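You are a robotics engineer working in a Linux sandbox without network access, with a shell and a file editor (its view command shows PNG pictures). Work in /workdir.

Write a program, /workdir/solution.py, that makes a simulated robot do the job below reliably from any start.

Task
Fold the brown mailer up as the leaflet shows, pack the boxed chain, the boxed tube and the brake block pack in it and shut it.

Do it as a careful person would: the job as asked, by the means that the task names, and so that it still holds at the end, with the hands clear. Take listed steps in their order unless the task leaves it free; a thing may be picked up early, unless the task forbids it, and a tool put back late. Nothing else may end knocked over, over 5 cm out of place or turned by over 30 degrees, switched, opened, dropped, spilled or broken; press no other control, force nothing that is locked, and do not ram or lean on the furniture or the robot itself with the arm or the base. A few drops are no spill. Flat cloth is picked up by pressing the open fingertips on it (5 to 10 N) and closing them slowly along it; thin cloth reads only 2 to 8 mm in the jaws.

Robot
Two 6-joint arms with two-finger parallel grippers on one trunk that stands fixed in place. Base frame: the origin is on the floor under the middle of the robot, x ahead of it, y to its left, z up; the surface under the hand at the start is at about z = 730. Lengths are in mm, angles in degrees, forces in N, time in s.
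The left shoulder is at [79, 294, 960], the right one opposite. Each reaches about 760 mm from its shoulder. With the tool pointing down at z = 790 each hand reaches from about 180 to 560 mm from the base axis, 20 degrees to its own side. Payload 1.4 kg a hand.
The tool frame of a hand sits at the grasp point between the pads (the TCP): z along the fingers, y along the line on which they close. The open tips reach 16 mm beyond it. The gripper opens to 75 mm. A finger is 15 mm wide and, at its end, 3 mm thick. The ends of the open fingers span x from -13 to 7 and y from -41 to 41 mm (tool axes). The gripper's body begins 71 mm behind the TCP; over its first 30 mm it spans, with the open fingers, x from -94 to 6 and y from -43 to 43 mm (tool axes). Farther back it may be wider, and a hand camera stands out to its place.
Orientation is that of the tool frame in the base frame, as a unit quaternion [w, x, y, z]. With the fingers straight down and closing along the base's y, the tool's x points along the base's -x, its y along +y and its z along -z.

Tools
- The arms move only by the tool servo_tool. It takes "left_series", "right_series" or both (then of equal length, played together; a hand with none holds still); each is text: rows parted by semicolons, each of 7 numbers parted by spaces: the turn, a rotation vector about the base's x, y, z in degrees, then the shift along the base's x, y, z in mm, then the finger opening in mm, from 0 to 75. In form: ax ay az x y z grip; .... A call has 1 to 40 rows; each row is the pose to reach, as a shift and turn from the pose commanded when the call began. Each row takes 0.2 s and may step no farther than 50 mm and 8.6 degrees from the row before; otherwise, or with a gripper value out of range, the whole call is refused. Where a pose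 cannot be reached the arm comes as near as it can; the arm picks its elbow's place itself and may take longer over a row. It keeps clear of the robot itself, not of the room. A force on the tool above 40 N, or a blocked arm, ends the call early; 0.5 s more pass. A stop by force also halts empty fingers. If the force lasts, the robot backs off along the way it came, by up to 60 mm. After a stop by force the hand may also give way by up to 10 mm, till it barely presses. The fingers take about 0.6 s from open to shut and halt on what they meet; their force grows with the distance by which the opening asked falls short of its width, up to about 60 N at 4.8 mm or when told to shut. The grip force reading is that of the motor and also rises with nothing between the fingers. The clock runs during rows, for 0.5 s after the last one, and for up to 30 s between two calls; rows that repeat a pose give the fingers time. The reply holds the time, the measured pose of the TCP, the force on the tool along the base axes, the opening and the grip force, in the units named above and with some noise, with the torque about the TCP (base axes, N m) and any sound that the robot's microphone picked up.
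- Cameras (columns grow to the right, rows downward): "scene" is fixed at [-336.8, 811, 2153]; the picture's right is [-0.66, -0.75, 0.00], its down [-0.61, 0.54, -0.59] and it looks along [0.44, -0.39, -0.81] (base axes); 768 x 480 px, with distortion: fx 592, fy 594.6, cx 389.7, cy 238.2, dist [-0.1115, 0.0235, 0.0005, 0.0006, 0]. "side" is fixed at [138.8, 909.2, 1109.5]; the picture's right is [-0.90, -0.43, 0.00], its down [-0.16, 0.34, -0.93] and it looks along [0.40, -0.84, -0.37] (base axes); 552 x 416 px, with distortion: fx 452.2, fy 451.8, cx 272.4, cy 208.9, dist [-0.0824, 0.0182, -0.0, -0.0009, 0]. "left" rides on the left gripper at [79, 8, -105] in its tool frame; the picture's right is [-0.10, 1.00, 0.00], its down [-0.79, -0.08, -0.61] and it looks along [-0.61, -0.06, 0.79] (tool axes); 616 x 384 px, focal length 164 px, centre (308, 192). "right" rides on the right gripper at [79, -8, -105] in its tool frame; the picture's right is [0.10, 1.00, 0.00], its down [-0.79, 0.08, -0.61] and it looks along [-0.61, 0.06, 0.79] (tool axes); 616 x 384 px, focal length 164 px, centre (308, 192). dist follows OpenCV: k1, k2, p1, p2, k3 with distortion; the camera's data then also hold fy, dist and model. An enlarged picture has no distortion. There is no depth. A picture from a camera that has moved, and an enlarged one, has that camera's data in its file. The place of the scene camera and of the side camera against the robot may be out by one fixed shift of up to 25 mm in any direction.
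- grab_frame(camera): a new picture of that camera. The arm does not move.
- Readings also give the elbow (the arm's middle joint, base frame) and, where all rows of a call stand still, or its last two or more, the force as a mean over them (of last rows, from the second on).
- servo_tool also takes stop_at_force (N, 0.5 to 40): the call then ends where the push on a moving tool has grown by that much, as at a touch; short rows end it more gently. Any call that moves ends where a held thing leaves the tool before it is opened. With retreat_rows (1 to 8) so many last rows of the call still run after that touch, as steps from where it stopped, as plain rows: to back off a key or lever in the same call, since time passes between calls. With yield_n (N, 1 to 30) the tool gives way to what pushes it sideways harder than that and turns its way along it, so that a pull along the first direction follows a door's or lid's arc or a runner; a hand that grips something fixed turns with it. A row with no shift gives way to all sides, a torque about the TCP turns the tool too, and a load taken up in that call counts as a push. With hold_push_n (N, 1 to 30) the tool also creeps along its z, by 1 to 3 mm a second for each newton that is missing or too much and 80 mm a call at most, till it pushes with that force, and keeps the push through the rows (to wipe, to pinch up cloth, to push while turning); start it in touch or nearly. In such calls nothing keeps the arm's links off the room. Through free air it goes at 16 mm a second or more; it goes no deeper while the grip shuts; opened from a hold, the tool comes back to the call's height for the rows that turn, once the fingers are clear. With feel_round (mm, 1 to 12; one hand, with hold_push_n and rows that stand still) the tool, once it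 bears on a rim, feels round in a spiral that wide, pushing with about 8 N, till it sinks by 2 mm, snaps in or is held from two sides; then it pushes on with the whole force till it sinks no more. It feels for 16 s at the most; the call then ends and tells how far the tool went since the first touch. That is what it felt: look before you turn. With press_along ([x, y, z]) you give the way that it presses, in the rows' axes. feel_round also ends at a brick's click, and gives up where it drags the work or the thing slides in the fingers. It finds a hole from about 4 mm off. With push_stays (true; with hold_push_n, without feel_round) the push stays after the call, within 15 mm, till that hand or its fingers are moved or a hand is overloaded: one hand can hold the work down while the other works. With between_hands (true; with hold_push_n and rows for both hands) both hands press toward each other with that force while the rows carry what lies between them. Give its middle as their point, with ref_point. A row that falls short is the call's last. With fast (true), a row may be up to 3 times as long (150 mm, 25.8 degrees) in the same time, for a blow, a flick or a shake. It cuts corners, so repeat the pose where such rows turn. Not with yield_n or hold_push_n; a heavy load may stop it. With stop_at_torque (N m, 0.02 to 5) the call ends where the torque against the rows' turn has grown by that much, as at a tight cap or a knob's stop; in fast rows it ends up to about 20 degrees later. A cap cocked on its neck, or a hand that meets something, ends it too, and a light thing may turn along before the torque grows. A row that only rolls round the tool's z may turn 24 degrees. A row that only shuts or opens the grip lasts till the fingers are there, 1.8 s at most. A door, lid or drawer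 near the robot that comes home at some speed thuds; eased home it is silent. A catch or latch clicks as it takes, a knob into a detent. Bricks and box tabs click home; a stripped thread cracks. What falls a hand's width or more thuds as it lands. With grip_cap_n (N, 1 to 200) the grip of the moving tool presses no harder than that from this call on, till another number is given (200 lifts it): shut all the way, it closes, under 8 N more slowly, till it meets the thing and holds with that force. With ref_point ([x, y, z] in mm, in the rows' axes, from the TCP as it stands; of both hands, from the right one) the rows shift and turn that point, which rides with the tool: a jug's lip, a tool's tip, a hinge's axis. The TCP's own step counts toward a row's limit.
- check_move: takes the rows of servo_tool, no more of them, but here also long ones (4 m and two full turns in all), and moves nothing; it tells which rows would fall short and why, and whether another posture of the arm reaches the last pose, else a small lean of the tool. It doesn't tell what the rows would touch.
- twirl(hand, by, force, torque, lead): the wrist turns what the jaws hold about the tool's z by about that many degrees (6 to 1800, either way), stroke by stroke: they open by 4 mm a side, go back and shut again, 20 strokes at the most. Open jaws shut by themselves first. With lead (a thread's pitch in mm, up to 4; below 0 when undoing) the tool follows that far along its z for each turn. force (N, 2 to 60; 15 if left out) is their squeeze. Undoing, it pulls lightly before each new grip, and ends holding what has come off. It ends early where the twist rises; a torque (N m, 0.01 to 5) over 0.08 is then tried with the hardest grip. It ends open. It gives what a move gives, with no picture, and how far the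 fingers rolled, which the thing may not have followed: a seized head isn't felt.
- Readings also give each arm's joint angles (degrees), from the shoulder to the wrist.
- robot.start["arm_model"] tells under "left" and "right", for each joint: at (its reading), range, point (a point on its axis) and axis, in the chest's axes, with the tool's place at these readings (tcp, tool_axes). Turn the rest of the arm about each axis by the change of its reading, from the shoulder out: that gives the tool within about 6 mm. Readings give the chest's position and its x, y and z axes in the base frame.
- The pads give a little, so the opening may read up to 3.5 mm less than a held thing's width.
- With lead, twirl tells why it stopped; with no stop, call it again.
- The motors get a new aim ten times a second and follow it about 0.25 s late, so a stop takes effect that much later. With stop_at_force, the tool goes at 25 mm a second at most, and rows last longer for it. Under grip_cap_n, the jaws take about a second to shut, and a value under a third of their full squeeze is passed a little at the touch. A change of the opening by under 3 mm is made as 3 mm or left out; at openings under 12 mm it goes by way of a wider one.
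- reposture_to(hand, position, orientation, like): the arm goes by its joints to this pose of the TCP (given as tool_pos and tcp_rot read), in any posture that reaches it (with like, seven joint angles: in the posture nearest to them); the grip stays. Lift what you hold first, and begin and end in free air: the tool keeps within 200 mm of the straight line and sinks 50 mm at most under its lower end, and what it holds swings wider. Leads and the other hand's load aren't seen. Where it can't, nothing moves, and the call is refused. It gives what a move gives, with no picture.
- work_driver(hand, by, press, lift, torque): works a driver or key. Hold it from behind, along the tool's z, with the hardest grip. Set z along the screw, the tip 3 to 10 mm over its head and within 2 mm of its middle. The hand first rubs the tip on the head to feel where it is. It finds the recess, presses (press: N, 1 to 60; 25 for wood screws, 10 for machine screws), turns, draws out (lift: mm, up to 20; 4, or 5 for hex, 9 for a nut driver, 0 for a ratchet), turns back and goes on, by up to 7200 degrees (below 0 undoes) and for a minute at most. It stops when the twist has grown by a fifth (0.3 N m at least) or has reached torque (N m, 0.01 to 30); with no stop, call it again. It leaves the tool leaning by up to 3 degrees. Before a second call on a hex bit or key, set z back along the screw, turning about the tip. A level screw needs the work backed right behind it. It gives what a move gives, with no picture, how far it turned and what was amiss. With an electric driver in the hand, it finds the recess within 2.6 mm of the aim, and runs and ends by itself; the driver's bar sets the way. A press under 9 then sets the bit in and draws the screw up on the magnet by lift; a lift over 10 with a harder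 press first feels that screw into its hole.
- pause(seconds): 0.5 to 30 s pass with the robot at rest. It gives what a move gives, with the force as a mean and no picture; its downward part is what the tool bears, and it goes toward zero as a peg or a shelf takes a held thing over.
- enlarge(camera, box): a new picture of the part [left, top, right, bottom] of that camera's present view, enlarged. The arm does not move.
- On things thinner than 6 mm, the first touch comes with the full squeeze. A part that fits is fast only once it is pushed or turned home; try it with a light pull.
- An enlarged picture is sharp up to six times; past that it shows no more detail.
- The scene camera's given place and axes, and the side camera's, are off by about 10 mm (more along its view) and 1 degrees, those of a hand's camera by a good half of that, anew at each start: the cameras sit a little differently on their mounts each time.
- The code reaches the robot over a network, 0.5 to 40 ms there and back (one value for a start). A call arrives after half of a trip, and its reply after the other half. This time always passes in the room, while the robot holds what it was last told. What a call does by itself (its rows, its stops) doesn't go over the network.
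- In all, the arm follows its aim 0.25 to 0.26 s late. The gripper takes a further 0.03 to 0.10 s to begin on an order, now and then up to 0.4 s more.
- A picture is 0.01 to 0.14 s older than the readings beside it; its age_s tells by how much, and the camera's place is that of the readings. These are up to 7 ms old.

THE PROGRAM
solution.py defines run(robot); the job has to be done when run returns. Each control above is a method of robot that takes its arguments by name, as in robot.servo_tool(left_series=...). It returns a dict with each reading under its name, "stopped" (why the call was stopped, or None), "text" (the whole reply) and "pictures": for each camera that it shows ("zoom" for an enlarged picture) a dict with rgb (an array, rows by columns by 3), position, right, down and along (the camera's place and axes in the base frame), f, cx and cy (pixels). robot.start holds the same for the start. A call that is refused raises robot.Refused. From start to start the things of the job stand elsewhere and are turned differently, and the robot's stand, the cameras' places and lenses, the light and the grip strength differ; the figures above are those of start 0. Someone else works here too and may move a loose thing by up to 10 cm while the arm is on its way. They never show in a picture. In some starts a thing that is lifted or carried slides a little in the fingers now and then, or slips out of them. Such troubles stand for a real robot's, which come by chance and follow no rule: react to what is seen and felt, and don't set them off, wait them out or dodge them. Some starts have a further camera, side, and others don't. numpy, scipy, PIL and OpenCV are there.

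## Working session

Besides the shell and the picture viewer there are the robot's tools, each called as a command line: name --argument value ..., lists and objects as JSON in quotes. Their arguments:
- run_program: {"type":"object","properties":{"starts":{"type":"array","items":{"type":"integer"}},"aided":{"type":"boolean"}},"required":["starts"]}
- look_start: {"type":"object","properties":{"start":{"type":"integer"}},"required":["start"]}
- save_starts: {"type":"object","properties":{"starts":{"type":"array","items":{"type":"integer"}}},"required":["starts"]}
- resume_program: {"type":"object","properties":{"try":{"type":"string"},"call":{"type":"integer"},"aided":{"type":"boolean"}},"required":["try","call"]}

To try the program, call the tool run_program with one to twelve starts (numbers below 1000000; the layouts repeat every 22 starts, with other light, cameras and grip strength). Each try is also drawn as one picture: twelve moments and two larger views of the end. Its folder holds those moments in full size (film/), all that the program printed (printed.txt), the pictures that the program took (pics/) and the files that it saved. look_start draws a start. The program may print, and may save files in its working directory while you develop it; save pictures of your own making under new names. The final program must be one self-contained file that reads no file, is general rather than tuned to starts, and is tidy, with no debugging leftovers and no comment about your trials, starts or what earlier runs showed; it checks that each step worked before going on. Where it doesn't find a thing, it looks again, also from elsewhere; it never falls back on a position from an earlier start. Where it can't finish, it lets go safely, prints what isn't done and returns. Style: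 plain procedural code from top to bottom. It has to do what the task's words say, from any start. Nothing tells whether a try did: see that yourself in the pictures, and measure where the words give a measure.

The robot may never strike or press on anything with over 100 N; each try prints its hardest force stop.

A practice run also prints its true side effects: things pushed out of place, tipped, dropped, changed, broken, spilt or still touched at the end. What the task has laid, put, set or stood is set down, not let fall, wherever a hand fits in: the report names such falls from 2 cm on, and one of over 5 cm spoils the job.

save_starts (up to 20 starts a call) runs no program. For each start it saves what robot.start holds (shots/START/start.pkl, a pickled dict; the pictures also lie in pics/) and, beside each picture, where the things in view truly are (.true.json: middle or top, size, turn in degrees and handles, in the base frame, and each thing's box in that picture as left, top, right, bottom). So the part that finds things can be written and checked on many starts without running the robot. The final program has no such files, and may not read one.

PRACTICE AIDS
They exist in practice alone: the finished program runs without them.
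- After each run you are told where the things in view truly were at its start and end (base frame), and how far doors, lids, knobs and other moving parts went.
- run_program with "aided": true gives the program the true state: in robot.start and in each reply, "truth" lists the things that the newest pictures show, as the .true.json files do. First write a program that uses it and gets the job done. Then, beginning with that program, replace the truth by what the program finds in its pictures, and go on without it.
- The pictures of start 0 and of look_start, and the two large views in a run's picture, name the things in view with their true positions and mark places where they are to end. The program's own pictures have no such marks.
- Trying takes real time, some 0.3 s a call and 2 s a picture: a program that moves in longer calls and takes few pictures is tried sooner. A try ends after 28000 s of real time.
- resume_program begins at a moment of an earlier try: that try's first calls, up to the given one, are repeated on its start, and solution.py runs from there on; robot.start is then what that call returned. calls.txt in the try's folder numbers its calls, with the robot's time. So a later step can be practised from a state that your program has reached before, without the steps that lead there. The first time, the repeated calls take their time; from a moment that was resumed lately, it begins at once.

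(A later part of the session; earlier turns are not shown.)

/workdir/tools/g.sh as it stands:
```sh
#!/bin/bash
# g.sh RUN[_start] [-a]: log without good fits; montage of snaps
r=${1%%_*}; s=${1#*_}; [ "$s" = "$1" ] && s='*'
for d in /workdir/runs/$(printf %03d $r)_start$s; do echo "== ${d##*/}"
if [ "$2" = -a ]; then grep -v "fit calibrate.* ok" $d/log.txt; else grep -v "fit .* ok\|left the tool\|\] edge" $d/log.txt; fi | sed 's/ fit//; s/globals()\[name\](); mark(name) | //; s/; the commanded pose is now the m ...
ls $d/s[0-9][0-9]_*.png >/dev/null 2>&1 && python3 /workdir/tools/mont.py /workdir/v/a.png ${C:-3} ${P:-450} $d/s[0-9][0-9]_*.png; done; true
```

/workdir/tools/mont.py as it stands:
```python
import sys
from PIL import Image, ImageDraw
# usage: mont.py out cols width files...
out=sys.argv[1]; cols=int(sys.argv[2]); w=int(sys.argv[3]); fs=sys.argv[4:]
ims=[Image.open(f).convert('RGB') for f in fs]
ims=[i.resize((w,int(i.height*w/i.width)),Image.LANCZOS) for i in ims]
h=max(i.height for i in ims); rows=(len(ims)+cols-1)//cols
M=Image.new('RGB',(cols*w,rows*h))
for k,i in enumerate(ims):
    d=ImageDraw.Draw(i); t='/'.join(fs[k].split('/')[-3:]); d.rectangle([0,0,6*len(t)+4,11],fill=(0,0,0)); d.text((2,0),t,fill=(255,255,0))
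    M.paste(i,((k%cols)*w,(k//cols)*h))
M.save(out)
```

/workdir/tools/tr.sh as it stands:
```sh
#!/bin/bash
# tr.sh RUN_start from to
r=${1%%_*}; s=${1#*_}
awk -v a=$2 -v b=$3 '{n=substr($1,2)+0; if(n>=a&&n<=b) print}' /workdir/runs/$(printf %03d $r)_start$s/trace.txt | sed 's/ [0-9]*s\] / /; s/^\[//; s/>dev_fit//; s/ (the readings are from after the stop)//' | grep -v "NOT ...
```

```bash
cd /workdir; cat src/g_walls.py
```

```text
# ---------------------------------------------------------------- putting the walls together with both hands
# A side rolls over the ears through these stages: the folds of its outer wall, top and inner wall,
# the inner finger's distance from the last crease, and the outer finger's from the mailer's middle.
ROLL = np.array([(90, 18, 17, 32, 135), (90, 54, 19, 36, 123), (90, 73, 17, 40, 116), (90, 90, 17, 44, 108),
                 (90, 90, 40, 47, 101), (90, 90, 60, 50, 100.5), (90, 90, 72, 51, 100.5), (90, 90, 82, 52, 100.5),
                 (90, 90, 88, 53, 100.5)])
SIDE = (" outer wall", " wall top", " inner wall")
TILT = {LEFT: 22, RIGHT: 28}
BETWEEN_HANDS = vec(405, 155, -59)


def by_back_ear(side, wall, height, reach, tilt):
    """Holding a back ear by its faces, with the back wall at this angle."""
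    v, z = vec(59, HALF_CARD) + height * vec(cos(wall), sin(wall)) + reach * vec(-sin(wall), cos(wall))
    return over(SIGN[side] * 95, v, z, tilt + wall)


def joining_poses():
    """The poses that are hardest to reach while the walls are put together."""
    def roll(side):
        return [rolling(side, *stage)[0] for stage in ((20, 0, 0, 40, 125), (50, 6, 6, 37, 128), (70, 12, 12, 35, 131), ROLL[-1])]

    return {LEFT: [by_back_ear(LEFT, 0, 46, 64, -8), by_back_ear(LEFT, 62, 38, 35, -8), over(-93, 5, 8, 44), *roll(LEFT)],
            RIGHT: [by_back_ear(RIGHT, 65, 34, 43, -34), *roll(RIGHT)]}


def to_work_place():
    make_room(BETWEEN_HANDS, joining_poses)
    park(LEFT)
    loosen(RIGHT, (4, 4, 1))
    for view in ((60, -40, 150, 30), (0, -50, 130, 35)):
        look(RIGHT, [view], drift=(0.5, 0.5, 0.2))
    park(RIGHT)
    look(LEFT, drift=(0.5, 0.5, 0.2))
    make_room(BETWEEN_HANDS, joining_poses)


def take_back_ear():
    """Take the left back ear where both hands reach it; tells the way that raises the back wall, and to what angle."""
    tilt = next((t for t in range(-20, -5, 3) if motors(LEFT, by_back_ear(LEFT, 0, 46, 64, t))[1] > 3), -5)
    angles = np.linspace(max(fold("back wall"), 0), 57 - tilt, 17)
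    path = in_reach(LEFT, [by_back_ear(LEFT, a, 38, 35, tilt) for a in angles])
    need(len(path) > 13, "the back wall is out of reach")
    take(LEFT, path[0], 24, 32)
    return path, angles[len(path) - 1]


def start_over():
    back_off(LEFT)
    look(LEFT, folds={"left back ear": (40, 130)})
    to_work_place()


def take_other_ear(tilt):
    glance(RIGHT, by_back_ear(RIGHT, fold("back wall"), 34, 43, tilt) @ frame([0, 0, -70]), 30)
    place(RIGHT, [by_back_ear(RIGHT, fold("back wall"), 34, 43, tilt)])
    shut_on_card(RIGHT)


def clamp_ears(v, drop):
    """Take both left ears where they meet, draw the front one down by a light grip, and then hold them fast."""
    glance(LEFT, over(-95, -18, 100, 24), 28)
    tilt = next((t for t in (44, 41, 38, 35) if motors(LEFT, [over(-94, v, z, t) for z in (6, 24)])[1].min() > 2), 32)
    v -= (44 - tilt) / 4
    place(LEFT, [over(-95, v - 3, 60, 30), over(-94, v, 8 + drop, tilt)])
    move(LEFT, [], grip=0, grip_cap_n=10, rest=2)
    need(S[LEFT]["width"] > 1, "the fingers missed the ears")
    move(LEFT, [pushing(LEFT, over(-93, v + 3, 8, tilt), -8 * UP)], speed=25, rest=3)
    move(LEFT, [], grip_cap_n=50, rest=2)
    holds(LEFT)


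def stand_walls():
    """Raise the back wall, and hold it and the front wall upright with the left hand on their ears."""
    path, raised = insist(take_back_ear, start_over)
    move(LEFT, path, speed=80, rest=2)
    expect("back wall", raised, 6)
    expect("lid", 0, 4)
    wall, tilt, v, drop = 86.5, 31 - raised, 4.5, np.clip(91 - fold("front wall"), 11, 17)
    insist(lambda: take_other_ear(tilt), lambda: back_off(RIGHT))
    release(LEFT, 24, 15)
    move(LEFT, [over(-95, 12, 95, 42), over(-95, -18, 100, 24)])
    for tries_left in range(5, -1, -1):
        move(RIGHT, [pushing(RIGHT, by_back_ear(RIGHT, wall, 34, 43, tilt), -f * UP) for f in (0, 8)], speed=60, rest=2)
        expect("back wall", wall, 4)
        insist(lambda: clamp_ears(v, drop), lambda: back_off(LEFT))
        release(RIGHT, 20, 60)
        move(LEFT, [pushing(LEFT, pose(LEFT), -8 * UP)], rest=1)
        for name, angle in (("back wall", 88), ("front wall", 86), ("lid", -1), ("left outer wall", None)):
            expect(name, angle, 4)
        glance(RIGHT, over(80, -30, 125, 28), 40)
        front, back = fold("front wall"), fold("back wall")
        if 83.5 < front < 91 and 83.5 < back < 90.3 or not tries_left:  # only then does a side fit over the ears
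            break
        wall -= np.clip(back - 88, -2, 2)
        v, drop = (v - 2, drop) if front < 81.5 else (v, drop + np.clip(88 - front, -3, 3))
        insist(lambda: take_other_ear(tilt), lambda: back_off(RIGHT))
        release(LEFT, 20, 60)
        expect("front wall", 79, 4)


def wrap_side(side):
    """Raise a side and wrap it over the ears."""
    flat = [fold(side + part) for part in SIDE] + [40, 125]
    stages = np.vstack([np.linspace(flat, ROLL[0], 16)] + [np.linspace(a, b, 6)[1:] for a, b in zip(ROLL, ROLL[1:])])
    rows = [rolling(side, *stage) for stage in stages]
    outside = frame(12 * SIGN[side] * box_frame()[:3, 0]) @ rows[0][0]
    move(side, [frame(50 * UP) @ outside, outside], grip=0, grip_cap_n=200, rest=1)
    play(side, rows[:16] + rows[15:16])
    play(side, rows[16:36])
    with contextlib.suppress(RuntimeError):
        play(side, rows[36:] + rows[-1:])
        move(side, [], grip=6.5, rest=1)
    need(S[side]["width"] > 7.6, f"the {side} side has slipped off the finger")


def find_side(side):
    release(side, 30, 70)
    look(side, [(SIGN[side] * 80, -30, 125, TILT[side])], dict(zip([side + part for part in SIDE], [(0, 92), (0, 60), (0, 60)])))


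def rolling(side, outer, top, inner, reach, outside):
    """One fingertip on the inner wall of a side that is folded so, and the other finger outside the mailer."""
    way = outer + top + inner
    point = vec(98.3, HALF_CARD)
    for length, a in ((61, outer), (6.7, outer + top), (59, way), (HALF_CARD, way - 90), (reach - 59, max(way, 103))):
        point += length * vec(cos(a), sin(a))
    u = point[0] + np.interp(way, [125, 160], [3, 0])
    width = np.clip(outside - u, 0, 66)
    far = np.interp(u, [150, 200], [0, 1])
    return over(SIGN[side] * (u + width / 2), -22, max(point[1], 4), TILT[side] - 10 * far, 0, 30 * far * (side == LEFT)), width


def roll_side(side):
    """Wrap a side over the ears and work its tabs into their slots."""
    s, tilt, clicks = SIGN[side], TILT[side], S["clicks"]
    insist(lambda: wrap_side(side), lambda: find_side(side))
    for squeeze, v in ((10, -10), (14, -10), (18, -22), (14, 2), (20, -10), (8, -10), (20, -16), (0, 0)):
        move(side, [], grip=26, grip_cap_n=200, rest=1)
        if S["clicks"] >= clicks + 2 or not squeeze:
            break
        place(side, [over(s * 95, v, 36, tilt)])
        move(side, [], grip=0, grip_cap_n=squeeze, rest=1)
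        with contextlib.suppress(RuntimeError):
            move(side, [over(s * 95, v, 14, tilt)], speed=20, rest=1)
    need(S["clicks"] > clicks, f"the {side} tabs do not click in")
    for part, angle in zip(SIDE, (90, 81, 98)):
        expect(side + part, angle, 1)
    for part in (" front ear", " back ear"):
        expect(side + part, 90, 0)


def join_walls():
    roll_side(RIGHT)
    wall = over(95, 2, 9, 26)
    place(RIGHT, [wall], grip=26)
    move(RIGHT, [], grip=5, rest=1)
    holds(RIGHT)
    move(RIGHT, [pushing(RIGHT, wall, -12 * UP)], rest=2)
    release(LEFT, 14, 70)
    expect("left outer wall", None, 4)
    glance(LEFT, over(-80, -30, 125, 22), 40)
    roll_side(LEFT)
    release(LEFT, 30, 80)
    release(RIGHT, 30, 80)
    park(RIGHT)
    for name, angle in (("back wall", 89), ("front wall", 87), ("lid", 0)):
        expect(name, angle, 3)
    look(LEFT, FROM_FRONT)
```

```bash
cd /workdir; cat src/b_arm.py
```

```text
# ---------------------------------------------------------------- the arms
# Every pose is that of the point between the fingertips. S["x"] holds all that is estimated from pictures:
# each arm's errors (6 joints, 6 of the camera's mount, 3 of its foot), the mailer's place and its folds.
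PART = {"left": slice(0, 15), "right": slice(15, 30), "box": slice(30, 33), "folds": slice(33, 49),
        "play": slice(49, 55)}
STIFFNESS = np.array([300.0, 300.0, 300.0, 12.0, 11.0, 10.0])
SQUARE = np.array([0.0, 0.0, 90.0, 90.0, 90.0, 0.0])
BULGES = np.array([(x, s * y, z, 1.0) for s in (-1, 1) for x, y, z in (  # of the camera, the wrist and the gripper
    (105, 30, -133), (-43, 35, -200), (-3, 64, -70), (-82, 64, -70), (6, 43, -117), (-94, 43, -117))])
WRIST_LAG = np.array([0.0, 0.0, 0.0, 0.13, 0.13, 0.13])


def arm_chain(model, chest):
    keep = [0, 1, 3, 4, 5, 6]
    chain = {key: np.array(model[key], float)[keep] for key in ("at", "range", "point", "axis")}
    chain["point"] = chain["point"] + chest
    R = Rotation.from_matrix(np.array(model["tool_axes"], float).T).as_matrix()
    chain["tip"] = frame(np.array(model["tcp"]) + chest, R) @ frame(TIP)
    chain["twist"] = [frame(p) @ np.pad(np.cross(np.eye(3), unit(a)), (0, 1)) @ frame(-p)
                      for p, a in zip(chain["point"], chain["axis"])]
    tip, points, directions = forward(chain, SQUARE)
    chain["knots"] = [*points[:4], vec(*points[5, :2], points[4, 2])]
    chain["wrist"] = apply(inv(tip), chain["knots"][4])
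    chain["sense"] = np.sign(directions.sum(1))
    return chain


def forward(chain, q):
    """The fingertips' pose at joint angles q, or an array of them, with each joint's point and axis."""
    T, points, directions = np.eye(4), [], []
    angles = np.moveaxis(np.radians(q - chain["at"]), -1, 0)[..., None, None]
    for K, point, axis, a in zip(chain["twist"], chain["point"], chain["axis"], angles):
        T = T @ (np.eye(4) + np.sin(a) * K + (1 - np.cos(a)) * (K @ K))
        points.append(T[..., :3, :3] @ point + T[..., :3, 3])
        directions.append(T[..., :3, :3] @ axis)
    return T @ chain["tip"], np.array(points), np.array(directions)


def inverse(chain, T):
    """Joint angles for a pose, or an array of poses, and how far each lies out of the arm's stretch (mm)."""
    foot, shoulder, elbow, knuckle, wrist = chain["knots"]
    upper, lower = np.linalg.norm(elbow - shoulder), np.linalg.norm(knuckle - elbow)
    x, z = T[..., :3, 0], T[..., :3, 2]
    centre = T[..., :3, 3] + T[..., :3, :3] @ chain["wrist"] - foot
    swing = np.arctan2(centre[..., 1], centre[..., 0])

    def split(v):
        """A vector's part in the arm's plane, as a complex number, and its part across."""
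        flat = (v[..., 0] + 1j * v[..., 1]) * np.exp(-1j * swing)
        return flat.real + 1j * v[..., 2], flat.imag

    (z_in, z_across), (x_in, x_across) = split(z), split(x)
    way = np.exp(1j * np.angle(z_in))
    span = split(centre)[0] - complex(*(shoulder - foot)[::2]) - (knuckle - wrist)[2] * way
    length = np.clip(np.abs(span), 30, upper + lower - 0.01)
    first = np.angle(span) + np.arccos((upper ** 2 + length ** 2 - lower ** 2) / (2 * upper * length))
    second = np.angle((span - upper * np.exp(1j * first)) / complex(*(knuckle - elbow)[::2]))
    x_in = x_in / way
    roll = np.arctan2(x_in.real * z_across - x_across * np.abs(z_in), -x_in.imag)
    turns = [swing, np.pi / 2 - first, first - np.pi / 2 - second, second - np.angle(1j * way),
             np.arcsin(z_across.clip(-1, 1)), roll]
    return SQUARE + chain["sense"] * np.degrees(np.stack(turns, -1)), np.abs(np.abs(span) - length)


def real(hand, q, x=None):
    """Where the fingertips truly are when the motors read q."""
    error = (S["x"] if x is None else x)[PART[hand]]
    return frame(error[12:]) @ forward(S[hand]["chain"], q + error[:6])[0]


def off_stand(T):
    """How far the hand keeps from the robot's own stand in a pose, or an array of poses."""
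    x, y, z, _ = np.moveaxis(np.asarray(T) @ BULGES.T, -2, 0)
    return np.minimum(np.maximum(x - 167, z - 868), np.maximum(np.hypot(x - 60, abs(y) - 300) - 75, z - 1030)).min(-1)


def motors(hand, T):
    """Motor angles for true poses, and the room left to the joints' ends and the stand (below 0: out of reach)."""
    chain, error = S[hand]["chain"], S["x"][PART[hand]]
    q, short = inverse(chain, frame(-error[12:]) @ np.asarray(T))
    q = q - error[:6]
    low, high = chain["range"].T.copy()
    low[2], high[2] = 32, 162
    gap = np.minimum(off_stand(forward(chain, q)[0]), off_stand(T) + 12)
    return q, np.minimum(np.minimum(q - low, high - q).min(-1) - short, gap)


def kept_off_stand(hand, T):
    """A pose shifted away from the stand if it is too near, truly or by the motors' readings."""
    gap = min(off_stand(forward(S[hand]["chain"], motors(hand, T)[0])[0]), off_stand(T) + 12)
    return frame(np.clip(4 - gap, 0, 30) * vec(1, 0, 1)) @ T


def pushing(hand, T, force, at=(0, 0, 0)):
    """The pose to aim at so that the soft joints leave the hand at T, exerting this force at a point of it."""
    q, _ = motors(hand, T)
    tip, points, directions = forward(S[hand]["chain"], q + S["x"][PART[hand]][:6])
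    torque = np.cross(directions, apply(tip, at) - points) @ force / 1000
    return real(hand, q + np.degrees(torque / STIFFNESS))


def note(reply):
    """Keep the newest readings; tells why the call ended early, if it did."""
    why = reply.get("stopped") or next((reply[key] for key in reply if "out of reach" in key), None)
    for hand in HANDS:
        if hand + "_tool_pos" in reply:
            w, x, y, z = reply[hand + "_tcp_rot"]
            told = frame(reply[hand + "_tool_pos"], Rotation.from_quat([x, y, z, w]).as_matrix()) @ frame(TIP)
            arm = S[hand]
            arm["joints"] = inverse(arm["chain"], told)[0]
            arm["force"] = np.array(reply[hand + "_force"], float)
            arm["squeeze"] = reply[hand + "_grasp_force"]
            arm["width"] = reply[hand + "_width"]
            if why:
                arm["sent"] = arm["joints"]
    S["clicks"] += str(reply.get("heard")).count("click")
    return why


def pose(hand):
    return real(hand, S[hand]["joints"])


def aim(hand):
    return real(hand, S[hand]["sent"])


def begin(robot):
    arm = [2.5] * 6 + [5.0] * 3 + [0.5] * 3 + [5.0, 5.0, 3.0]
    S.clear()
    S.update(robot=robot, clicks=0, x=np.zeros(55), doubt=np.diag(np.r_[arm, arm, np.zeros(25)] ** 2))
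    for hand in HANDS:
        S[hand] = {"chain": arm_chain(robot.start["arm_model"][hand], np.array(robot.start["chest position"]))}
    note(robot.start)
    for hand in HANDS:
        S[hand].update(sent=S[hand]["joints"], grip=S[hand]["width"], seen=False, holding=False, load=())


def play(hand, rows, **options):
    """Send rows of (pose, opening) to an arm."""
    arm, first = S[hand], 0
    joints, room = motors(hand, [T for T, _ in rows])
    if room.min() < min(motors(hand, aim(hand))[1], 0) - 2:
        raise RuntimeError(f"the {hand} hand does not reach {rows[room.argmin()][0][:3, 3].round()}")
    while first < len(rows):
        start = forward(arm["chain"], arm["sent"])[0] @ frame(-TIP)
        path, lines = [arm["sent"], *joints[first:first + 40]], [np.zeros(7)]
        for i, (_, grip) in enumerate(rows[first:first + 40]):
            lead = WRIST_LAG * (path[i + 2] - path[i]) / 0.4 if i + 2 < len(path) else 0
            tcp = forward(arm["chain"], path[i + 1] + lead)[0] @ frame(-TIP)
            lines.append([*rotvec(tcp[:3, :3] @ start[:3, :3].T), *(tcp[:3, 3] - start[:3, 3]), np.clip(grip, 0, 75)])
        series = {hand + "_series": ";".join(" ".join(f"{n:.3f}" for n in line) for line in lines[1:])}
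        if (np.linalg.norm(np.diff(lines, axis=0)[:, :6].reshape(-1, 2, 3), axis=2) > [8.4, 49]).any():
            series["fast"] = True
        try:
            reply, partner = S["robot"].servo_tool(**series, **options), aim(other(hand))
        except S["robot"].Refused as refusal:
            raise RuntimeError(str(refusal)) from refusal
        arm.update(sent=path[-1], grip=lines[-1][6])
        why = note(reply)
        if why and S[other(hand)]["holding"] and not arm["holding"]:  # a stop takes the push off both hands
            move(other(hand), [partner], rest=1)
        let_go = re.search(r"row (\d+).*left the tool", str(why))
        need(not why or let_go and not arm["holding"], why)
        first += int(let_go[1]) if let_go else 40


def move(hand, poses, speed=150, grip=None, rest=0, **options):
    """Go through the poses in straight lines, and stay for some rows."""
    grip = S[hand]["grip"] if grip is None else grip
    rows, A = [], aim(hand)
    for B in poses:
        way = np.linalg.norm(B[:3, 3] - A[:3, 3]) / (0.2 * speed)
        swing = np.linalg.norm(rotvec(B[:3, :3] @ A[:3, :3].T)) / np.clip(speed / 15, 2.0, 6.0)
        joints = np.abs(np.diff(motors(hand, [A, B])[0], axis=0)).max() / max(speed / 12, 4.0)
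        n = max(1, int(np.ceil(max(way, swing, joints) - 1e-6)))
        rows += [(between(A, B, (i + 1) / n), grip) for i in range(n)]
        A = B
    play(hand, rows + [(A, grip)] * rest, **options)


def wait(seconds):
    note(S["robot"].pause(seconds=seconds))


def place(hand, poses, **options):
    """Move, and make up for what the joints' friction leaves of the way."""
    move(hand, poses, rest=3, **options)
    if S[hand]["force"][2] < 14:
        move(hand, [poses[-1] @ inv(pose(hand)) @ aim(hand)], rest=1)


def lift_off(hand, T, height):
    """Joint angles from a pose up to a height above the table: straight up as far as that goes, then by the shoulder."""
    q, room = motors(hand, [frame(z * UP) @ T for z in np.linspace(0, max(TABLE + height - T[2, 3], 0), 8)])
    knots = list(q[:max(1, np.argmin(np.r_[room > 1, False]))])
    while real(hand, knots[-1])[2, 3] < TABLE + height - 1 and len(knots) < 40:
        knots.append(knots[-1] - [0, 2, 0, 0, 0, 0])
    return knots


def travel(hand, T, height=100, grip=None, rest=0, tries=3):
    """Go to a pose by the joints, crossing at this height above the table or as much higher as the mailer needs."""
    grip = S[hand]["grip"] if grip is None else grip
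    for height in np.arange(height, 300, 20):
        up, down = lift_off(hand, aim(hand), height), lift_off(hand, T, height)
        if clearance([real(hand, q) for q in np.linspace(up[-1], down[-1], 24)], grip, S[hand]["load"]) > 12:
            break
    knots = np.array(up + down[::-1])
    way = np.r_[0, np.cumsum(np.abs(np.diff(knots, axis=0) / [5, 5, 7, 9, 10, 14]).max(1))]
    steps = np.linspace(0, way[-1], int(way[-1]) + 3)[1:]
    path = np.column_stack([np.interp(steps, way, column) for column in knots.T])
    try:
        play(hand, [(kept_off_stand(hand, real(hand, q)), grip) for q in path[:-1]] + [(T, grip)] * (1 + rest))
    except RuntimeError as trouble:
        need(tries > 1 and "robot's body" in str(trouble), trouble)
        move(hand, [frame([25, 0, 20]) @ pose(hand)])
        travel(hand, T, min(height + 30, 280), grip, rest, tries - 1)


def park(hand):
    s = 1 if hand == "left" else -1
    T = frame([290, s * 420, TABLE + 200], turn(UP, s * 25) @ DOWN)
    if np.linalg.norm((aim(hand) - T)[:3, 3]) > 40:
        travel(hand, T, 190)


def in_reach(hand, poses):
    """The poses up to the first that is out of reach."""
    return poses[:np.argmin(np.r_[motors(hand, poses)[1] > 3, False])]


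def drawn_back(hand, T, back):
    """A pose drawn back along the fingers, as far as the arm allows."""
    poses = [T @ frame([0, 0, -k]) for k in np.linspace(0, back, 7)]
    return poses[np.argmin(np.r_[motors(hand, poses[1:])[1] > 0.5, False])]


def roomiest(hand, choices, poses, plenty=25):
    """The choice whose poses stay in reach the longest, and leave the joints the most room."""
    def room(path):
        return len(in_reach(hand, path)), min(motors(hand, in_reach(hand, path) or path)[1].min(), plenty)

    return max(choices, key=lambda choice: room(poses(choice)))


def holds(hand, load=()):
    """Note that a hand has taken hold of something, and at what height."""
    S[hand].update(holding=pose(hand)[2, 3], load=load)


def holds_nothing(hand):
    S[hand].update(holding=False, load=())


def back_off(hand):
    """Set down what the hand holds, let go of it and draw the hand back."""
    lifted = S[hand]["holding"] and pose(hand)[2, 3] - S[hand]["holding"]
    holds_nothing(hand)
    if lifted > 12 and S[hand]["width"] > 1:
        with contextlib.suppress(RuntimeError):
            move(hand, [frame(-lifted * UP) @ pose(hand)], 25, stop_at_force=10)
    T, wider = pose(hand), min(S[hand]["width"] + 18, 75)
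    for goal, grip in ((T, S[hand]["grip"]), (T, wider), (drawn_back(hand, T, 50), wider)):
        with contextlib.suppress(RuntimeError):
            move(hand, [goal], 60, grip, 1, grip_cap_n=200)


def went_well(hand, step):
    """Do a step; where it fails, let go and draw the hand back."""
    try:
        step()
    except RuntimeError as trouble:
        print(f"setback: {trouble}")
        back_off(hand)
        return False
    return True


def insist(step, recover, tries=3):
    """Do a step; where it fails, recover and try again."""
    for _ in range(tries - 1):
        try:
            return step()
        except RuntimeError as trouble:
            print(f"setback: {trouble}")
            recover()
    return step()
```

```bash
cd /workdir; for s in 45 50 62 63; do W=230 tools/g.sh 91_$s | grep -v "MARK\|spot" | tail -9; done
```

```text
[56 87s] PRINT setback: stopped in row 4 (left hand): the force on the tool passed its limit at 40 N (the readings are from after the stop)
[70 113s] STOPPED press>keep stopped in row 6 (left hand): the force on the tool passed its limit at 40 N (the readings are from after the stop)
[70 113s] PRINT setback: stopped in row 6 (left hand): the force on the tool passed its limit at 40 N (the readings are from after the stop)
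[77 126s] STOPPED place>keep stopped in row 5 (left hand): the force on the tool passed its limit at 48 N (the readings are from after the stop)
[77 126s] PRINT setback: stopped in row 5 (left hand): the force on the tool passed its limit at 48 N (the readings are from after the stop)
[361 740s] NOTE heard click, click
[370 750s] NOTE left hand out of reach, approached as far as the arm can row 1 (row 1: the arm would meet the robot's body; short by 8.0 mm and 4.0 degrees)
[371 751s] FAIL glance(LEFT, over(-80, -30, 125, 22), 40) | move(hand, [T], grip=grip, rest=2) | play(hand, rows + [(A, grip)] * rest, **options) | need(not why or let_go and not arm["holding"], why) | raise RuntimeError(what) | R
[371 751s] real time 1049
== 091_start50
[265 588s] STOPPED wrap_side>keep stopped in row 21 (left hand): the force on the tool passed its limit at 40 N (the readings are from after the stop)
[270 594s] NOTE heard click, click
[280 606s] NOTE left hand out of reach, approached as far as the arm can row 1 (row 1: the arm would meet the robot's body; short by 20.0 mm and 9.0 degrees)
[281 607s] FAIL glance(LEFT, over(-80, -30, 125, 22), 40) | move(hand, [T], grip=grip, rest=2) | play(hand, rows + [(A, grip)] * rest, **options) | need(not why or let_go and not arm["holding"], why) | raise RuntimeError(what) | R
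[281 607s] real time 837
== 091_start62
[290 630s] NOTE heard click, click
[301 642s] NOTE left hand out of reach, approached as far as the arm can row 1 (row 1: the arm would meet the robot's body; short by 19.0 mm and 10.0 degrees)
[302 643s] FAIL glance(LEFT, over(-80, -30, 125, 22), 40) | move(hand, [T], grip=grip, rest=2) | play(hand, rows + [(A, grip)] * rest, **options) | need(not why or let_go and not arm["holding"], why) | raise RuntimeError(what) | R
[302 643s] real time 889
== 091_start63
[120 235s] PRINT setback: the left hand does not reach [287. 185. 778.]
[280 595s] NOTE heard click, click
[289 605s] NOTE left hand out of reach, approached as far as the arm can row 1 (row 1: the arm would meet the robot's body; short by 8.0 mm and 5.0 degrees)
[290 606s] FAIL glance(LEFT, over(-80, -30, 125, 22), 40) | move(hand, [T], grip=grip, rest=2) | play(hand, rows + [(A, grip)] * rest, **options) | need(not why or let_go and not arm["holding"], why) | raise RuntimeError(what) | R
[290 606s] real time 839
```

```bash
cd /workdir; cat src/z_dev.py; cat src/j_run.py
```

```text
# ---------------------------------------------------------------- dev helpers
import pickle, time, traceback, sys, warnings
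from PIL import Image
warnings.simplefilter('ignore')
np.set_printoptions(precision=1, suppress=True, linewidth=200)
DEV = dict(n=0, calls=[], truth={}, t0=time.time(), simt=0, base=0, said={}, merits=[], k=0, states={})
L, R = HANDS
ab = lambda k: ''.join(w[0] for w in k.split()).upper() if k != 'lid' else 'LID'
I_ = lambda a: ','.join(str(round(x)) for x in a)
ncall = lambda: DEV['base'] + len(DEV['calls'])


def log(*a, file='log.txt'):
    for name in {file, 'trace.txt'}:
        with open(name, "a") as f: f.write(f"[{ncall()} {DEV['simt']:.0f}s] " + ' '.join(map(str, a)) + '\n')


def print(*a): log('PRINT', *a)


def remember():
    DEV['states'][ncall()] = pickle.dumps((ncall(), {k: v for k, v in S.items() if k not in ('robot', 'free')}))


def where():
    names = [f.name for f in traceback.extract_stack() if f.filename.endswith('solution.py')]
    return '>'.join([n for n in names if n not in ('run', 'main', 'call', 'where', 'play', 'move', '<lambda>', 'work_fold', 'went_well', 'insist', 'fit_mailer', 'wrapped', '<genexpr>')][-2:])


def st(t, h=L, file='log.txt'):
    M = box_frame(); T = inv(M) @ pose(h); now = angles().split(); old = DEV['said']; key = lambda a: a.split('=')[0] if '=' in a else 'M'
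    new = [a for a in now if old.get(key(a)) != a]; old.update({key(a): a for a in now})
    log(t, h[0], '@' + I_(T[:3, 3]), 'z' + I_(np.degrees(np.arcsin(T[:2, 2]))), 'F' + I_(S[h]['force'] @ M[:3, :3]), f"w{S[h]['width']} g{S[h]['squeeze']:.0f}", *new, file=file)


class Spy:
    def __init__(self, robot):
        self.r = robot; self.start = robot.start; self.Refused = robot.Refused
        self.keep("start", {}, robot.start); DEV['calls'].clear()
        DEV['cams'] = dict(robot.start.get('pictures', {}))
    def keep(self, name, kw, r):
        for t in r.get("truth", []): DEV["truth"][t["name"].replace("brown mailer ", "")] = dict(t, call=len(DEV['calls']) + 1)
        DEV['simt'] = r.get('time', DEV['simt'])
        DEV['last'] = r
        DEV["calls"].append((name, kw, {k: v for k, v in r.items() if k not in ("pictures", "text")}))
        if r.get('stopped'): log('STOPPED', where(), r['stopped'])
        for k in r:
            if not (k.startswith(('left_', 'right_', 'chest')) or 'joints allow' in k or k in ('stopped', 'text', 'time', 'truth', 'pictures', 'taken', 'arm_model', 'stops so far') or k.startswith('stopped in')) and name not in ('check_move', 'enlarge', 'start', 'grab_frame'): log('NOTE', k, r[k])
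    def __getattr__(self, name):
        def call(**kw):
            remember()
            r = getattr(self.r, name)(**kw); self.keep(name, kw, r)
            if name in ('servo_tool', 'pause'):
                DEV['hand'] = R if 'right_series' in kw else L if 'left_series' in kw else DEV.get('hand', L)
                c = S['clicks']; note(r); S['clicks'] = c; st(where(), DEV['hand'], 'trace.txt')
            return r
        return call


def dev_proj(p, X):
    d = np.array(X) - p['position']
    x = d @ p['right'] / (d @ p['along']); y = d @ p['down'] / (d @ p['along'])
    k = p.get('dist', [0] * 5); r2 = x * x + y * y; s = 1 + k[0] * r2 + k[1] * r2 * r2
    return np.array([p['cx'] + p['f'] * x * s, p['cy'] + p.get('fy', p['f']) * y * s]), d @ p['along']


def snap(name, X=(0, 0, 40), half=150, cam='side'):
    if cam not in DEV['cams']:
        DEV['cams'][cam] = S['robot'].grab_frame(camera=cam)['pictures'][cam]
    p = DEV['cams'][cam]; c, d = dev_proj(p, apply(box_frame(), X)); H, W = p['rgb'].shape[:2]
    h = min(half * p['f'] / d, H / 2 - 1); w = h * W / H
    c = np.clip(c, [w, h], [W - w, H - h])
    z = S['robot'].enlarge(camera=cam, box=[int(c[0] - w), int(c[1] - h), int(c[0] + w), int(c[1] + h)])
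    Image.fromarray(z['pictures']['zoom']['rgb']).save(f"s{DEV['n']:02d}_{name}.png"); DEV['n'] += 1


def true_box():
    m = DEV['truth']['brown mailer']
    return frame([m['centre'][0], m['centre'][1], TABLE], turn(UP, m['yaw']))


def angles():
    n = len(DEV['calls']); m = DEV['truth'].get('brown mailer')
    if not m: return ''
    return f"M{m['centre'][0]:.0f},{m['centre'][1]:.0f},{m['yaw']:.0f}{',t%d' % m['tilt'] if m.get('tilt') else ''}{'' if m['call']>=n else '?'} " + ' '.join(f"{ab(k)}={t['now']:.0f}" for k, t in sorted(DEV['truth'].items()) if 'now' in t and t['call'] >= n and (abs(t['now']) > 1.5 or ab(k) in DEV['said']))


def dev_merit(p, im, x, w, m, inner=merit):
    v = inner(p, im, x, w, m); DEV['merits'].append(f'{m.sum():.0f}/{len(m)}:{v:.2f}'); return v
merit = dev_merit


def dev_fit(p, *a, inner=fit_mailer):
    x0, d0 = S['x'].copy(), S['doubt'].copy(); DEV['merits'].clear(); ok = inner(p, *a); T = DEV['truth']; n = len(DEV['calls'])
    if not p.get('kept'):
        p['kept'] = 1; q = dict(p, rgb=cv2.imencode('.png', p['rgb'])[1])
        pickle.dump(dict(p=q, x=x0, doubt=d0, truth=T, chain=S[p['hand']]['chain'], call=n, args=a), open(f"look{ncall():04d}.pkl", 'wb'))
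    m = T.get('brown mailer'); err = S['x'][30:33] - ([*m['centre'][:2], m['yaw']] if m else 0); err[2] = (err[2] + 180) % 360 - 180
    changed = [f"{ab(k)}={fold(k):.0f}" for k, v in zip(FOLDS, DEV.get('folds', np.zeros(16))) if abs(fold(k) - v) > 1.5]; DEV['folds'] = S['x'][33:49].copy()
    bad = [f"!{ab(k)}{fold(k):.0f}/{T[k]['now']:.0f}" for k in FOLDS if k in T and T[k]['call'] >= n - 1 and abs(T[k]['now'] - fold(k)) > 5]
    log('fit', where().replace('>dev_fit', ''), p['hand'][0], 'ok' if ok else 'FAILED', *DEV['merits'], ('err' if m else 'at') + I_(err), *changed, *bad)
    return ok
fit_mailer = dev_fit


def mark(name):
    log('MARK', name, 'real', round(time.time() - DEV['t0']), angles())
    pickle.dump((ncall(), {k: v for k, v in S.items() if k != 'robot'}), open(f'mark_{name}.pkl', 'wb'))


def resume(robot):
    import base64, zlib
    n, state = pickle.loads(zlib.decompress(base64.b64decode(RESUME)))
    S.clear(); S.update(state); upgrade(); S['robot'] = robot; DEV['base'] = n; c = S['clicks']; note(robot.start); S['clicks'] = c


def overlay(picture, x=None):
    x = S['x'] if x is None else x
    im = picture['rgb'].astype(np.float32); im = np.clip(im * 150 / np.median(im[:200, :, 0]), 0, 255).astype(np.uint8)
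    C = camera(picture, x); X = line_points(x, LINE_ENDS); hid = hidden(X.mean(1), C[:3, 3], panel_frames(x))
    for p in project(picture, C, X)[~hid]:
        if abs(p).max() > 3000: continue
        a, b = p[0] * .75 + p[1] * .25, p[0] * .25 + p[1] * .75
        cv2.line(im, tuple((a * 16).round().astype(int).tolist()), tuple((b * 16).round().astype(int).tolist()), (0, 255, 255), 1, cv2.LINE_AA, 4)
    return im


def main(robot):
    resume(robot) if RESUME_AT else begin(robot)
    for name in STAGES.split(','):
        globals()[name](); mark(name)
        if name == 'survey':
            log('edge', S['edge'], S['x'][:15], S['x'][15:30]); Image.fromarray(np.clip(S['free'][::-1, ::-1] * 3, 0, 255).astype(np.uint8)).save('map.png')


def run(robot):
    spy = Spy(robot)
    try:
        main(spy)
    except Exception:
        log('FAIL ' + ' | '.join(l.strip() for l in traceback.format_exc().splitlines()[5:] if not set(l) <= set(' ~^') and 'File' not in l)[-400:])
    finally:
        pickle.dump(DEV['calls'], open('calls.pkl', 'wb'))
        remember(); pickle.dump((DEV['states'], S.get('free')), open('states.pkl', 'wb'))
        log('real time', round(time.time() - DEV['t0']))


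def handsnap(hand, name, box=(231, 125, 385, 221)):
    Image.fromarray(photo(hand, list(box))['rgb'][::-1, ::-1]).save(f"s{DEV['n']:02d}_{name}.png"); DEV['n'] += 1


def dev_spot(p, name, inner=spot_carton):
    ok = inner(p, name); t = DEV['truth'].get(name); n = len(DEV['calls'])
    if 'robot' in S and hasattr(S['robot'], 'keep'):
        if not p.get('kept'):
            p['kept'] = 1; pickle.dump(dict(p=dict(p, rgb=cv2.imencode('.png', p['rgb'])[1]), x=S['x'], doubt=S['doubt'], truth=DEV['truth'], chain=S[R]['chain'], call=n), open(f"look{ncall():04d}.pkl", 'wb'))
        txt = ''
        if ok:
            T = S[name][0]; txt = ('in' + I_(in_mailer(name).mean(0)[:2]) if inside(name) else 'at' + I_(T[:3, 3])) + (' SIDE' if S[name][1][2] > S[name][1][1] else '')
            if t and t['call'] >= n - 1:
                txt += ' err' + I_(corners(*S[name]).mean(0) - t['centre']) + f",{(rotvec(T[:3, :3])[2] - t['yaw'] + 90) % 180 - 90:.0f}"
                if inside(name): txt += ' true' + I_(apply(inv(true_box()), t['centre'])[:2])
        log('spot', name.split()[-1], txt if ok else 'FAILED')
    return ok
spot_carton = dev_spot


def after():
    park(L); wait(5); log('END', angles())


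def upgrade():
    for h in HANDS:
        c = S[h]['chain']; c["twist"] = [frame(p) @ np.pad(np.cross(np.eye(3), unit(a)), (0, 1)) @ frame(-p) for p, a in zip(c["point"], c["axis"])]
# ---------------------------------------------------------------- the job
STEPS = (("find the blank", survey),
         ("crease the front wall and its ears", crease_front),
         ("crease the sides and the back ears", crease_sides),
         ("bring the blank between the hands", to_work_place),
         ("stand the front and back walls up", stand_walls),
         ("lock the sides", join_walls),
         ("pack the cartons", pack),
         ("fold the lid's flaps", crease_lid),
         ("shut the lid", shut_lid))


def run(robot):
    begin(robot)
    for i, (_, step) in enumerate(STEPS):
        try:
            step()
        except (RuntimeError, robot.Refused) as trouble:
            print(f"Stopped: {trouble}. Not done: {'; '.join(what for what, _ in STEPS[i:])}.")
            for hand in HANDS:
                back_off(hand)
            break
    for hand in HANDS:
        with contextlib.suppress(RuntimeError):
            park(hand)
```

```bash
cd /workdir; tools/tr.sh 91_50 270 282; tools/tr.sh 91_63 283 291; tools/tr.sh 91_51 1 400 | grep -A8 "click" | head -40; cat src/e_look.py
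```

```text
270 NOTE heard click, click
270 join_walls>roll_side r @95,-9,37 z0,28 F-1,0,0 w9.1 g12
271 join_walls>roll_side r @95,-6,26 z0,29 F1,-4,16 w9.5 g13
272 join_walls>roll_side r @96,-8,20 z0,28 F2,-2,3 w26.2 g0 RIW=99
273 join_walls>place r @95,5,14 z0,27 F2,-8,3 w26.2 g0 LBE=91
274 join_walls>place r @95,2,9 z0,26 F3,-7,3 w26.2 g0
275 join_walls r @94,2,9 z0,26 F0,1,1 w8.7 g37 M399,120,-70 LFE=91 RWT=81
276 join_walls r @95,-1,7 z0,26 F-2,6,10 w8.7 g36
277 join_walls>release l @-96,4,10 z-1,45 F-2,-1,4 w2.3 g55
278 join_walls>release l @-94,5,11 z-1,45 F-1,1,1 w14.1 g0 LFE=89 LOW=28
279 join_walls>release l @-91,-31,43 z0,45 F4,2,-3 w14.1 g0 LFE=90
280 NOTE left hand out of reach, approached as far as the arm can row 1 (row 1: the arm would meet the robot's body; short by 20.0 mm and 9.0 degrees)
280 join_walls>glance l @-99,-39,47 z-2,41 F1,1,-5 w40.3 g0 LFE=89
281 join_walls>glance r @95,-1,7 z0,26 F0,0,10 w8.7 g36
281 FAIL globals()[name](); mark(name) | glance(LEFT, over(-80, -30, 125, 22), 40) | move(hand, [T], grip=grip, rest=2) | play(hand, rows + [(A, grip)
281 real time 837
283 join_walls>place r @95,3,10 z0,26 F-1,-1,2 w26.4 g0
284 join_walls r @96,3,10 z0,26 F3,-9,2 w8.7 g35 M415,113,-72 RIW=100 RWT=81
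285 join_walls r @96,1,7 z0,25 F3,-7,16 w8.7 g34 RIW=99
286 join_walls>release l @-95,7,9 z-1,44 F-1,-5,14 w2.2 g51
287 join_walls>release l @-92,8,10 z-1,45 F2,-2,5 w14.3 g0 LFE=90 LOW=30
288 join_walls>release l @-88,-40,60 z0,44 F2,2,-3 w14.3 g0 M415,112,-72 LFE=93
289 NOTE left hand out of reach, approached as far as the arm can row 1 (row 1: the arm would meet the robot's body; short by 8.0 mm and 5.0 degrees)
289 join_walls>glance l @-97,-51,64 z-2,37 F1,1,-5 w40.3 g0 LFE=87
290 join_walls>glance r @97,1,7 z0,25 F-2,4,15 w8.7 g34
290 FAIL globals()[name](); mark(name) | glance(LEFT, over(-80, -30, 125, 22), 40) | move(hand, [T], grip=grip, rest=2) | play(hand, rows + [(A, grip)
290 real time 839
360 NOTE heard click, click
360 join_walls>roll_side r @96,-24,36 z0,28 F3,-4,0 w9.0 g37 LBE=90 RIW=101 RWT=80
361 join_walls>roll_side r @98,-25,27 z1,28 F2,-9,29 w9.0 g36 M445,119,-72 LBE=91
362 join_walls>roll_side r @97,-23,15 z0,28 F-1,0,3 w25.8 g0 M446,118,-72 RIW=100
363 join_walls>place r @95,3,10 z0,26 F0,2,1 w25.8 g0
364 join_walls>place r @96,1,8 z0,26 F0,-1,0 w25.8 g0
365 join_walls r @96,1,9 z0,26 F4,-10,2 w8.7 g38 M446,119,-72
366 join_walls r @97,-2,5 z0,25 F0,1,11 w8.7 g38
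367 join_walls>release l @-92,5,10 z-1,45 F2,1,2 w2.2 g58
--
382 NOTE heard click, click
382 join_walls>roll_side l @-97,-11,22 z-1,22 F-2,-10,35 w9.2 g33 M445,118,-72 FW=88 LIW=99 LWT=81
383 join_walls>roll_side l @-96,-11,14 z0,22 F1,1,2 w26.3 g0 M446,119,-72 LIW=98
384 join_walls>release l @-97,-12,13 z0,22 F-1,-2,3 w26.3 g0
385 join_walls>release l @-97,-12,13 z0,22 F0,0,2 w30.2 g0
386 join_walls>release l @-93,-38,83 z0,22 F-2,1,-3 w30.2 g0 FW=89
387 join_walls>release r @95,0,7 z0,26 F2,-7,2 w8.7 g39
388 join_walls>release r @96,-2,6 z0,25 F-1,4,0 w29.7 g0 RIW=99
389 join_walls>release r @92,-32,77 z0,26 F-3,7,-1 w29.7 g0
# ---------------------------------------------------------------- looking round
MAP_X, MAP_Y = np.arange(150, 800, 5.0), np.arange(-150, 650, 5.0)
FROM_ABOVE = [(0, -10, 160, 10), (0, 0, 210, 20)]
AT_FRONT_EDGE = [(0, -100, 150, 15), (0, -70, 160, 12), (0, -40, 170, 10)]
FROM_FRONT = [(0, -45, 185, 5), (-20, -50, 180, 18, 0, -20), (20, -50, 200, 12, 0, 20)]
AT_LID = [(0, -35, 235, 16), (-15, -45, 225, 20, 0, -15)]
INTO_BOX = [(0, -20, 125, 22), (0, -5, 110, 28), (0, -30, 130, 30)]


def over(u, v, z, tilt=0.0, lean=0.0, roll=0.0):
    """A pose at the mailer with the camera toward its front, the hand tilted to the front and leaning to its right."""
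    R = turn([0, 1, 0], lean) @ turn([1, 0, 0], tilt) @ turn(UP, roll) @ axes(-UP, [0, -1, 0])
    return box_frame() @ frame([u, v, z], R)


def facing(hand, point, distance, tilt=0.0, lean=0.0, roll=0.0):
    """A pose in reach whose camera looks at the point, from about this far and from the side of the arm's foot."""
    foot = S[hand]["chain"]["knots"][0]
    outward = unit((point - foot) * [1, 1, 0])
    R = axes(UP, outward) @ turn([0, 1, 0], -tilt) @ turn([1, 0, 0], lean) @ turn(UP, roll) @ DOWN
    tip = point - R @ (vec(79, 0, -121) + distance * vec(-0.22, 0, 0.975))
    tip[2] = max(tip[2], TABLE + 85)
    easy = vec(*(foot + (310 + 2.5 * tilt) * outward)[:2], min(tip[2], TABLE + 230))
    poses = [frame(tip + k * (easy - tip), R) for k in np.linspace(0, 1, 21)]
    return poses[np.argmax(np.minimum(motors(hand, poses)[1], 12))]


def look(hand, views=FROM_ABOVE, folds=None, drift=(6, 6, 3)):
    """Find the mailer anew, and the given folds between their bounds, from the first view that shows them."""
    folds, grip = folds or {}, 0 if fold("back wall") > 45 else 75
    middle = apply(box_frame(), [0, 30, 20])
    for view in [*views, None, None, *views[:1], None]:
        T = over(*view) if view else facing(hand, middle, 380, np.random.uniform(5, 25), 0, np.random.uniform(-30, 30))
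        if motors(hand, T)[1] < 2 or clearance([T], grip) < 10:
            continue
        travel(hand, T, 100, grip, rest=2)
        picture, before = photo(hand), box_frame()[:3, 3]
        loosen("box", drift)
        if not fit_mailer(picture, ~lines_of(folds), 108 if view else 144):
            continue
        for name, bounds in folds.items():
            scan_fold(picture, name, *bounds)
        if np.linalg.norm(box_frame()[:3, 3] - before) < 35 and (not folds or fit_mailer(picture)):
            return picture
    raise RuntimeError("the mailer is not to be seen")


def glance(hand, T, grip):
    """Touch up the estimates from one view, on the way to the next hold."""
    if np.linalg.norm((aim(hand) - T)[:3, 3]) > 130:
        travel(hand, T, 150, grip, rest=2)
    else:
        move(hand, [T], grip=grip, rest=2)
    loosen("box", (4, 4, 2))
    fit_mailer(photo(hand), True, 36, 10)


def calibrate(hand):
    """Learn an arm's errors from views of the flat blank."""
    fits = []
    for i, view in enumerate([(330, 15, 0, 0), (240, 0, 0, 0), (240, 5, 0, 80), (250, 5, 33, 0), (240, 5, 0, -80),
                              (250, 5, -33, 0), (260, 42, 0, 0), (240, 25, 0, 40), (230, 25, 0, -40)]):
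        travel(hand, facing(hand, apply(box_frame(), [0, 30, 0]), *view), 85, 75, rest=2)
        fits.append(fit_mailer(photo(hand)))
        if i and not S[hand].get("tips seen"):
            S[hand]["tips seen"] = see_fingertips(hand)
    if sum(fits) < 5 or not S[hand]["tips seen"]:
        raise RuntimeError(f"the {hand} camera does not show the blank and the fingers well")


def map_table(pictures):
    """Where the table's near edge runs, and how far each place on the table is from the things that stand on it."""
    grid = np.stack(np.meshgrid(MAP_X, MAP_Y, [TABLE], indexing="ij"), -1)[:, :, 0]
    foreign = np.zeros(grid.shape[:2], bool)
    for picture in pictures:
        brown, green = brown_parts(picture)[:160], picture["rgb"][:160, :, 1]
        brown &= green > 0.55 * np.median(green[brown])
        rest = cv2.morphologyEx((~brown).astype(np.float32), cv2.MORPH_OPEN, np.ones((3, 3)))
        foreign |= sample(rest, project(picture, camera(picture), grid)) > 0.5
    S["edge"] = np.median((foreign * MAP_X[:, None])[MAP_X < 420][:, (MAP_Y > 100) & (MAP_Y < 450)].max(0))
    foreign[MAP_X < S["edge"] + 25] = False
    foreign = cv2.morphologyEx(foreign.astype(np.uint8), cv2.MORPH_CLOSE, np.ones((1, 31))) > 0
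    S["free"] = 5 * cv2.distanceTransform((~foreign).astype(np.uint8), cv2.DIST_L2, 5)


def free_space(points):
    """The least distance from these points to the things on the table."""
    i, j = (np.searchsorted(axis[:-1], np.asarray(points)[..., k]) for k, axis in enumerate((MAP_X, MAP_Y)))
    return S["free"][i, j].min()


def survey():
    """Find the blank, learn both arms' errors from it, and map the table."""
    expect("box", [410, 150, -90], [100, 100, 50])
    park(RIGHT)
    pictures = []
    for x, tilt in ((290, -5), (400, 38)):
        travel(LEFT, frame([x, 190, TABLE + 240], turn([0, 1, 0], -tilt) @ DOWN), 190, 75, rest=2)
        pictures.append(photo(LEFT, [0, 0, 616, 384]))
    if not any(fit_mailer(picture, True, 252, 180) for picture in pictures):
        look(LEFT, [], drift=(100, 100, 50))
    calibrate(LEFT)
    park(LEFT)
    calibrate(RIGHT)
    park(RIGHT)
    map_table(pictures)
```

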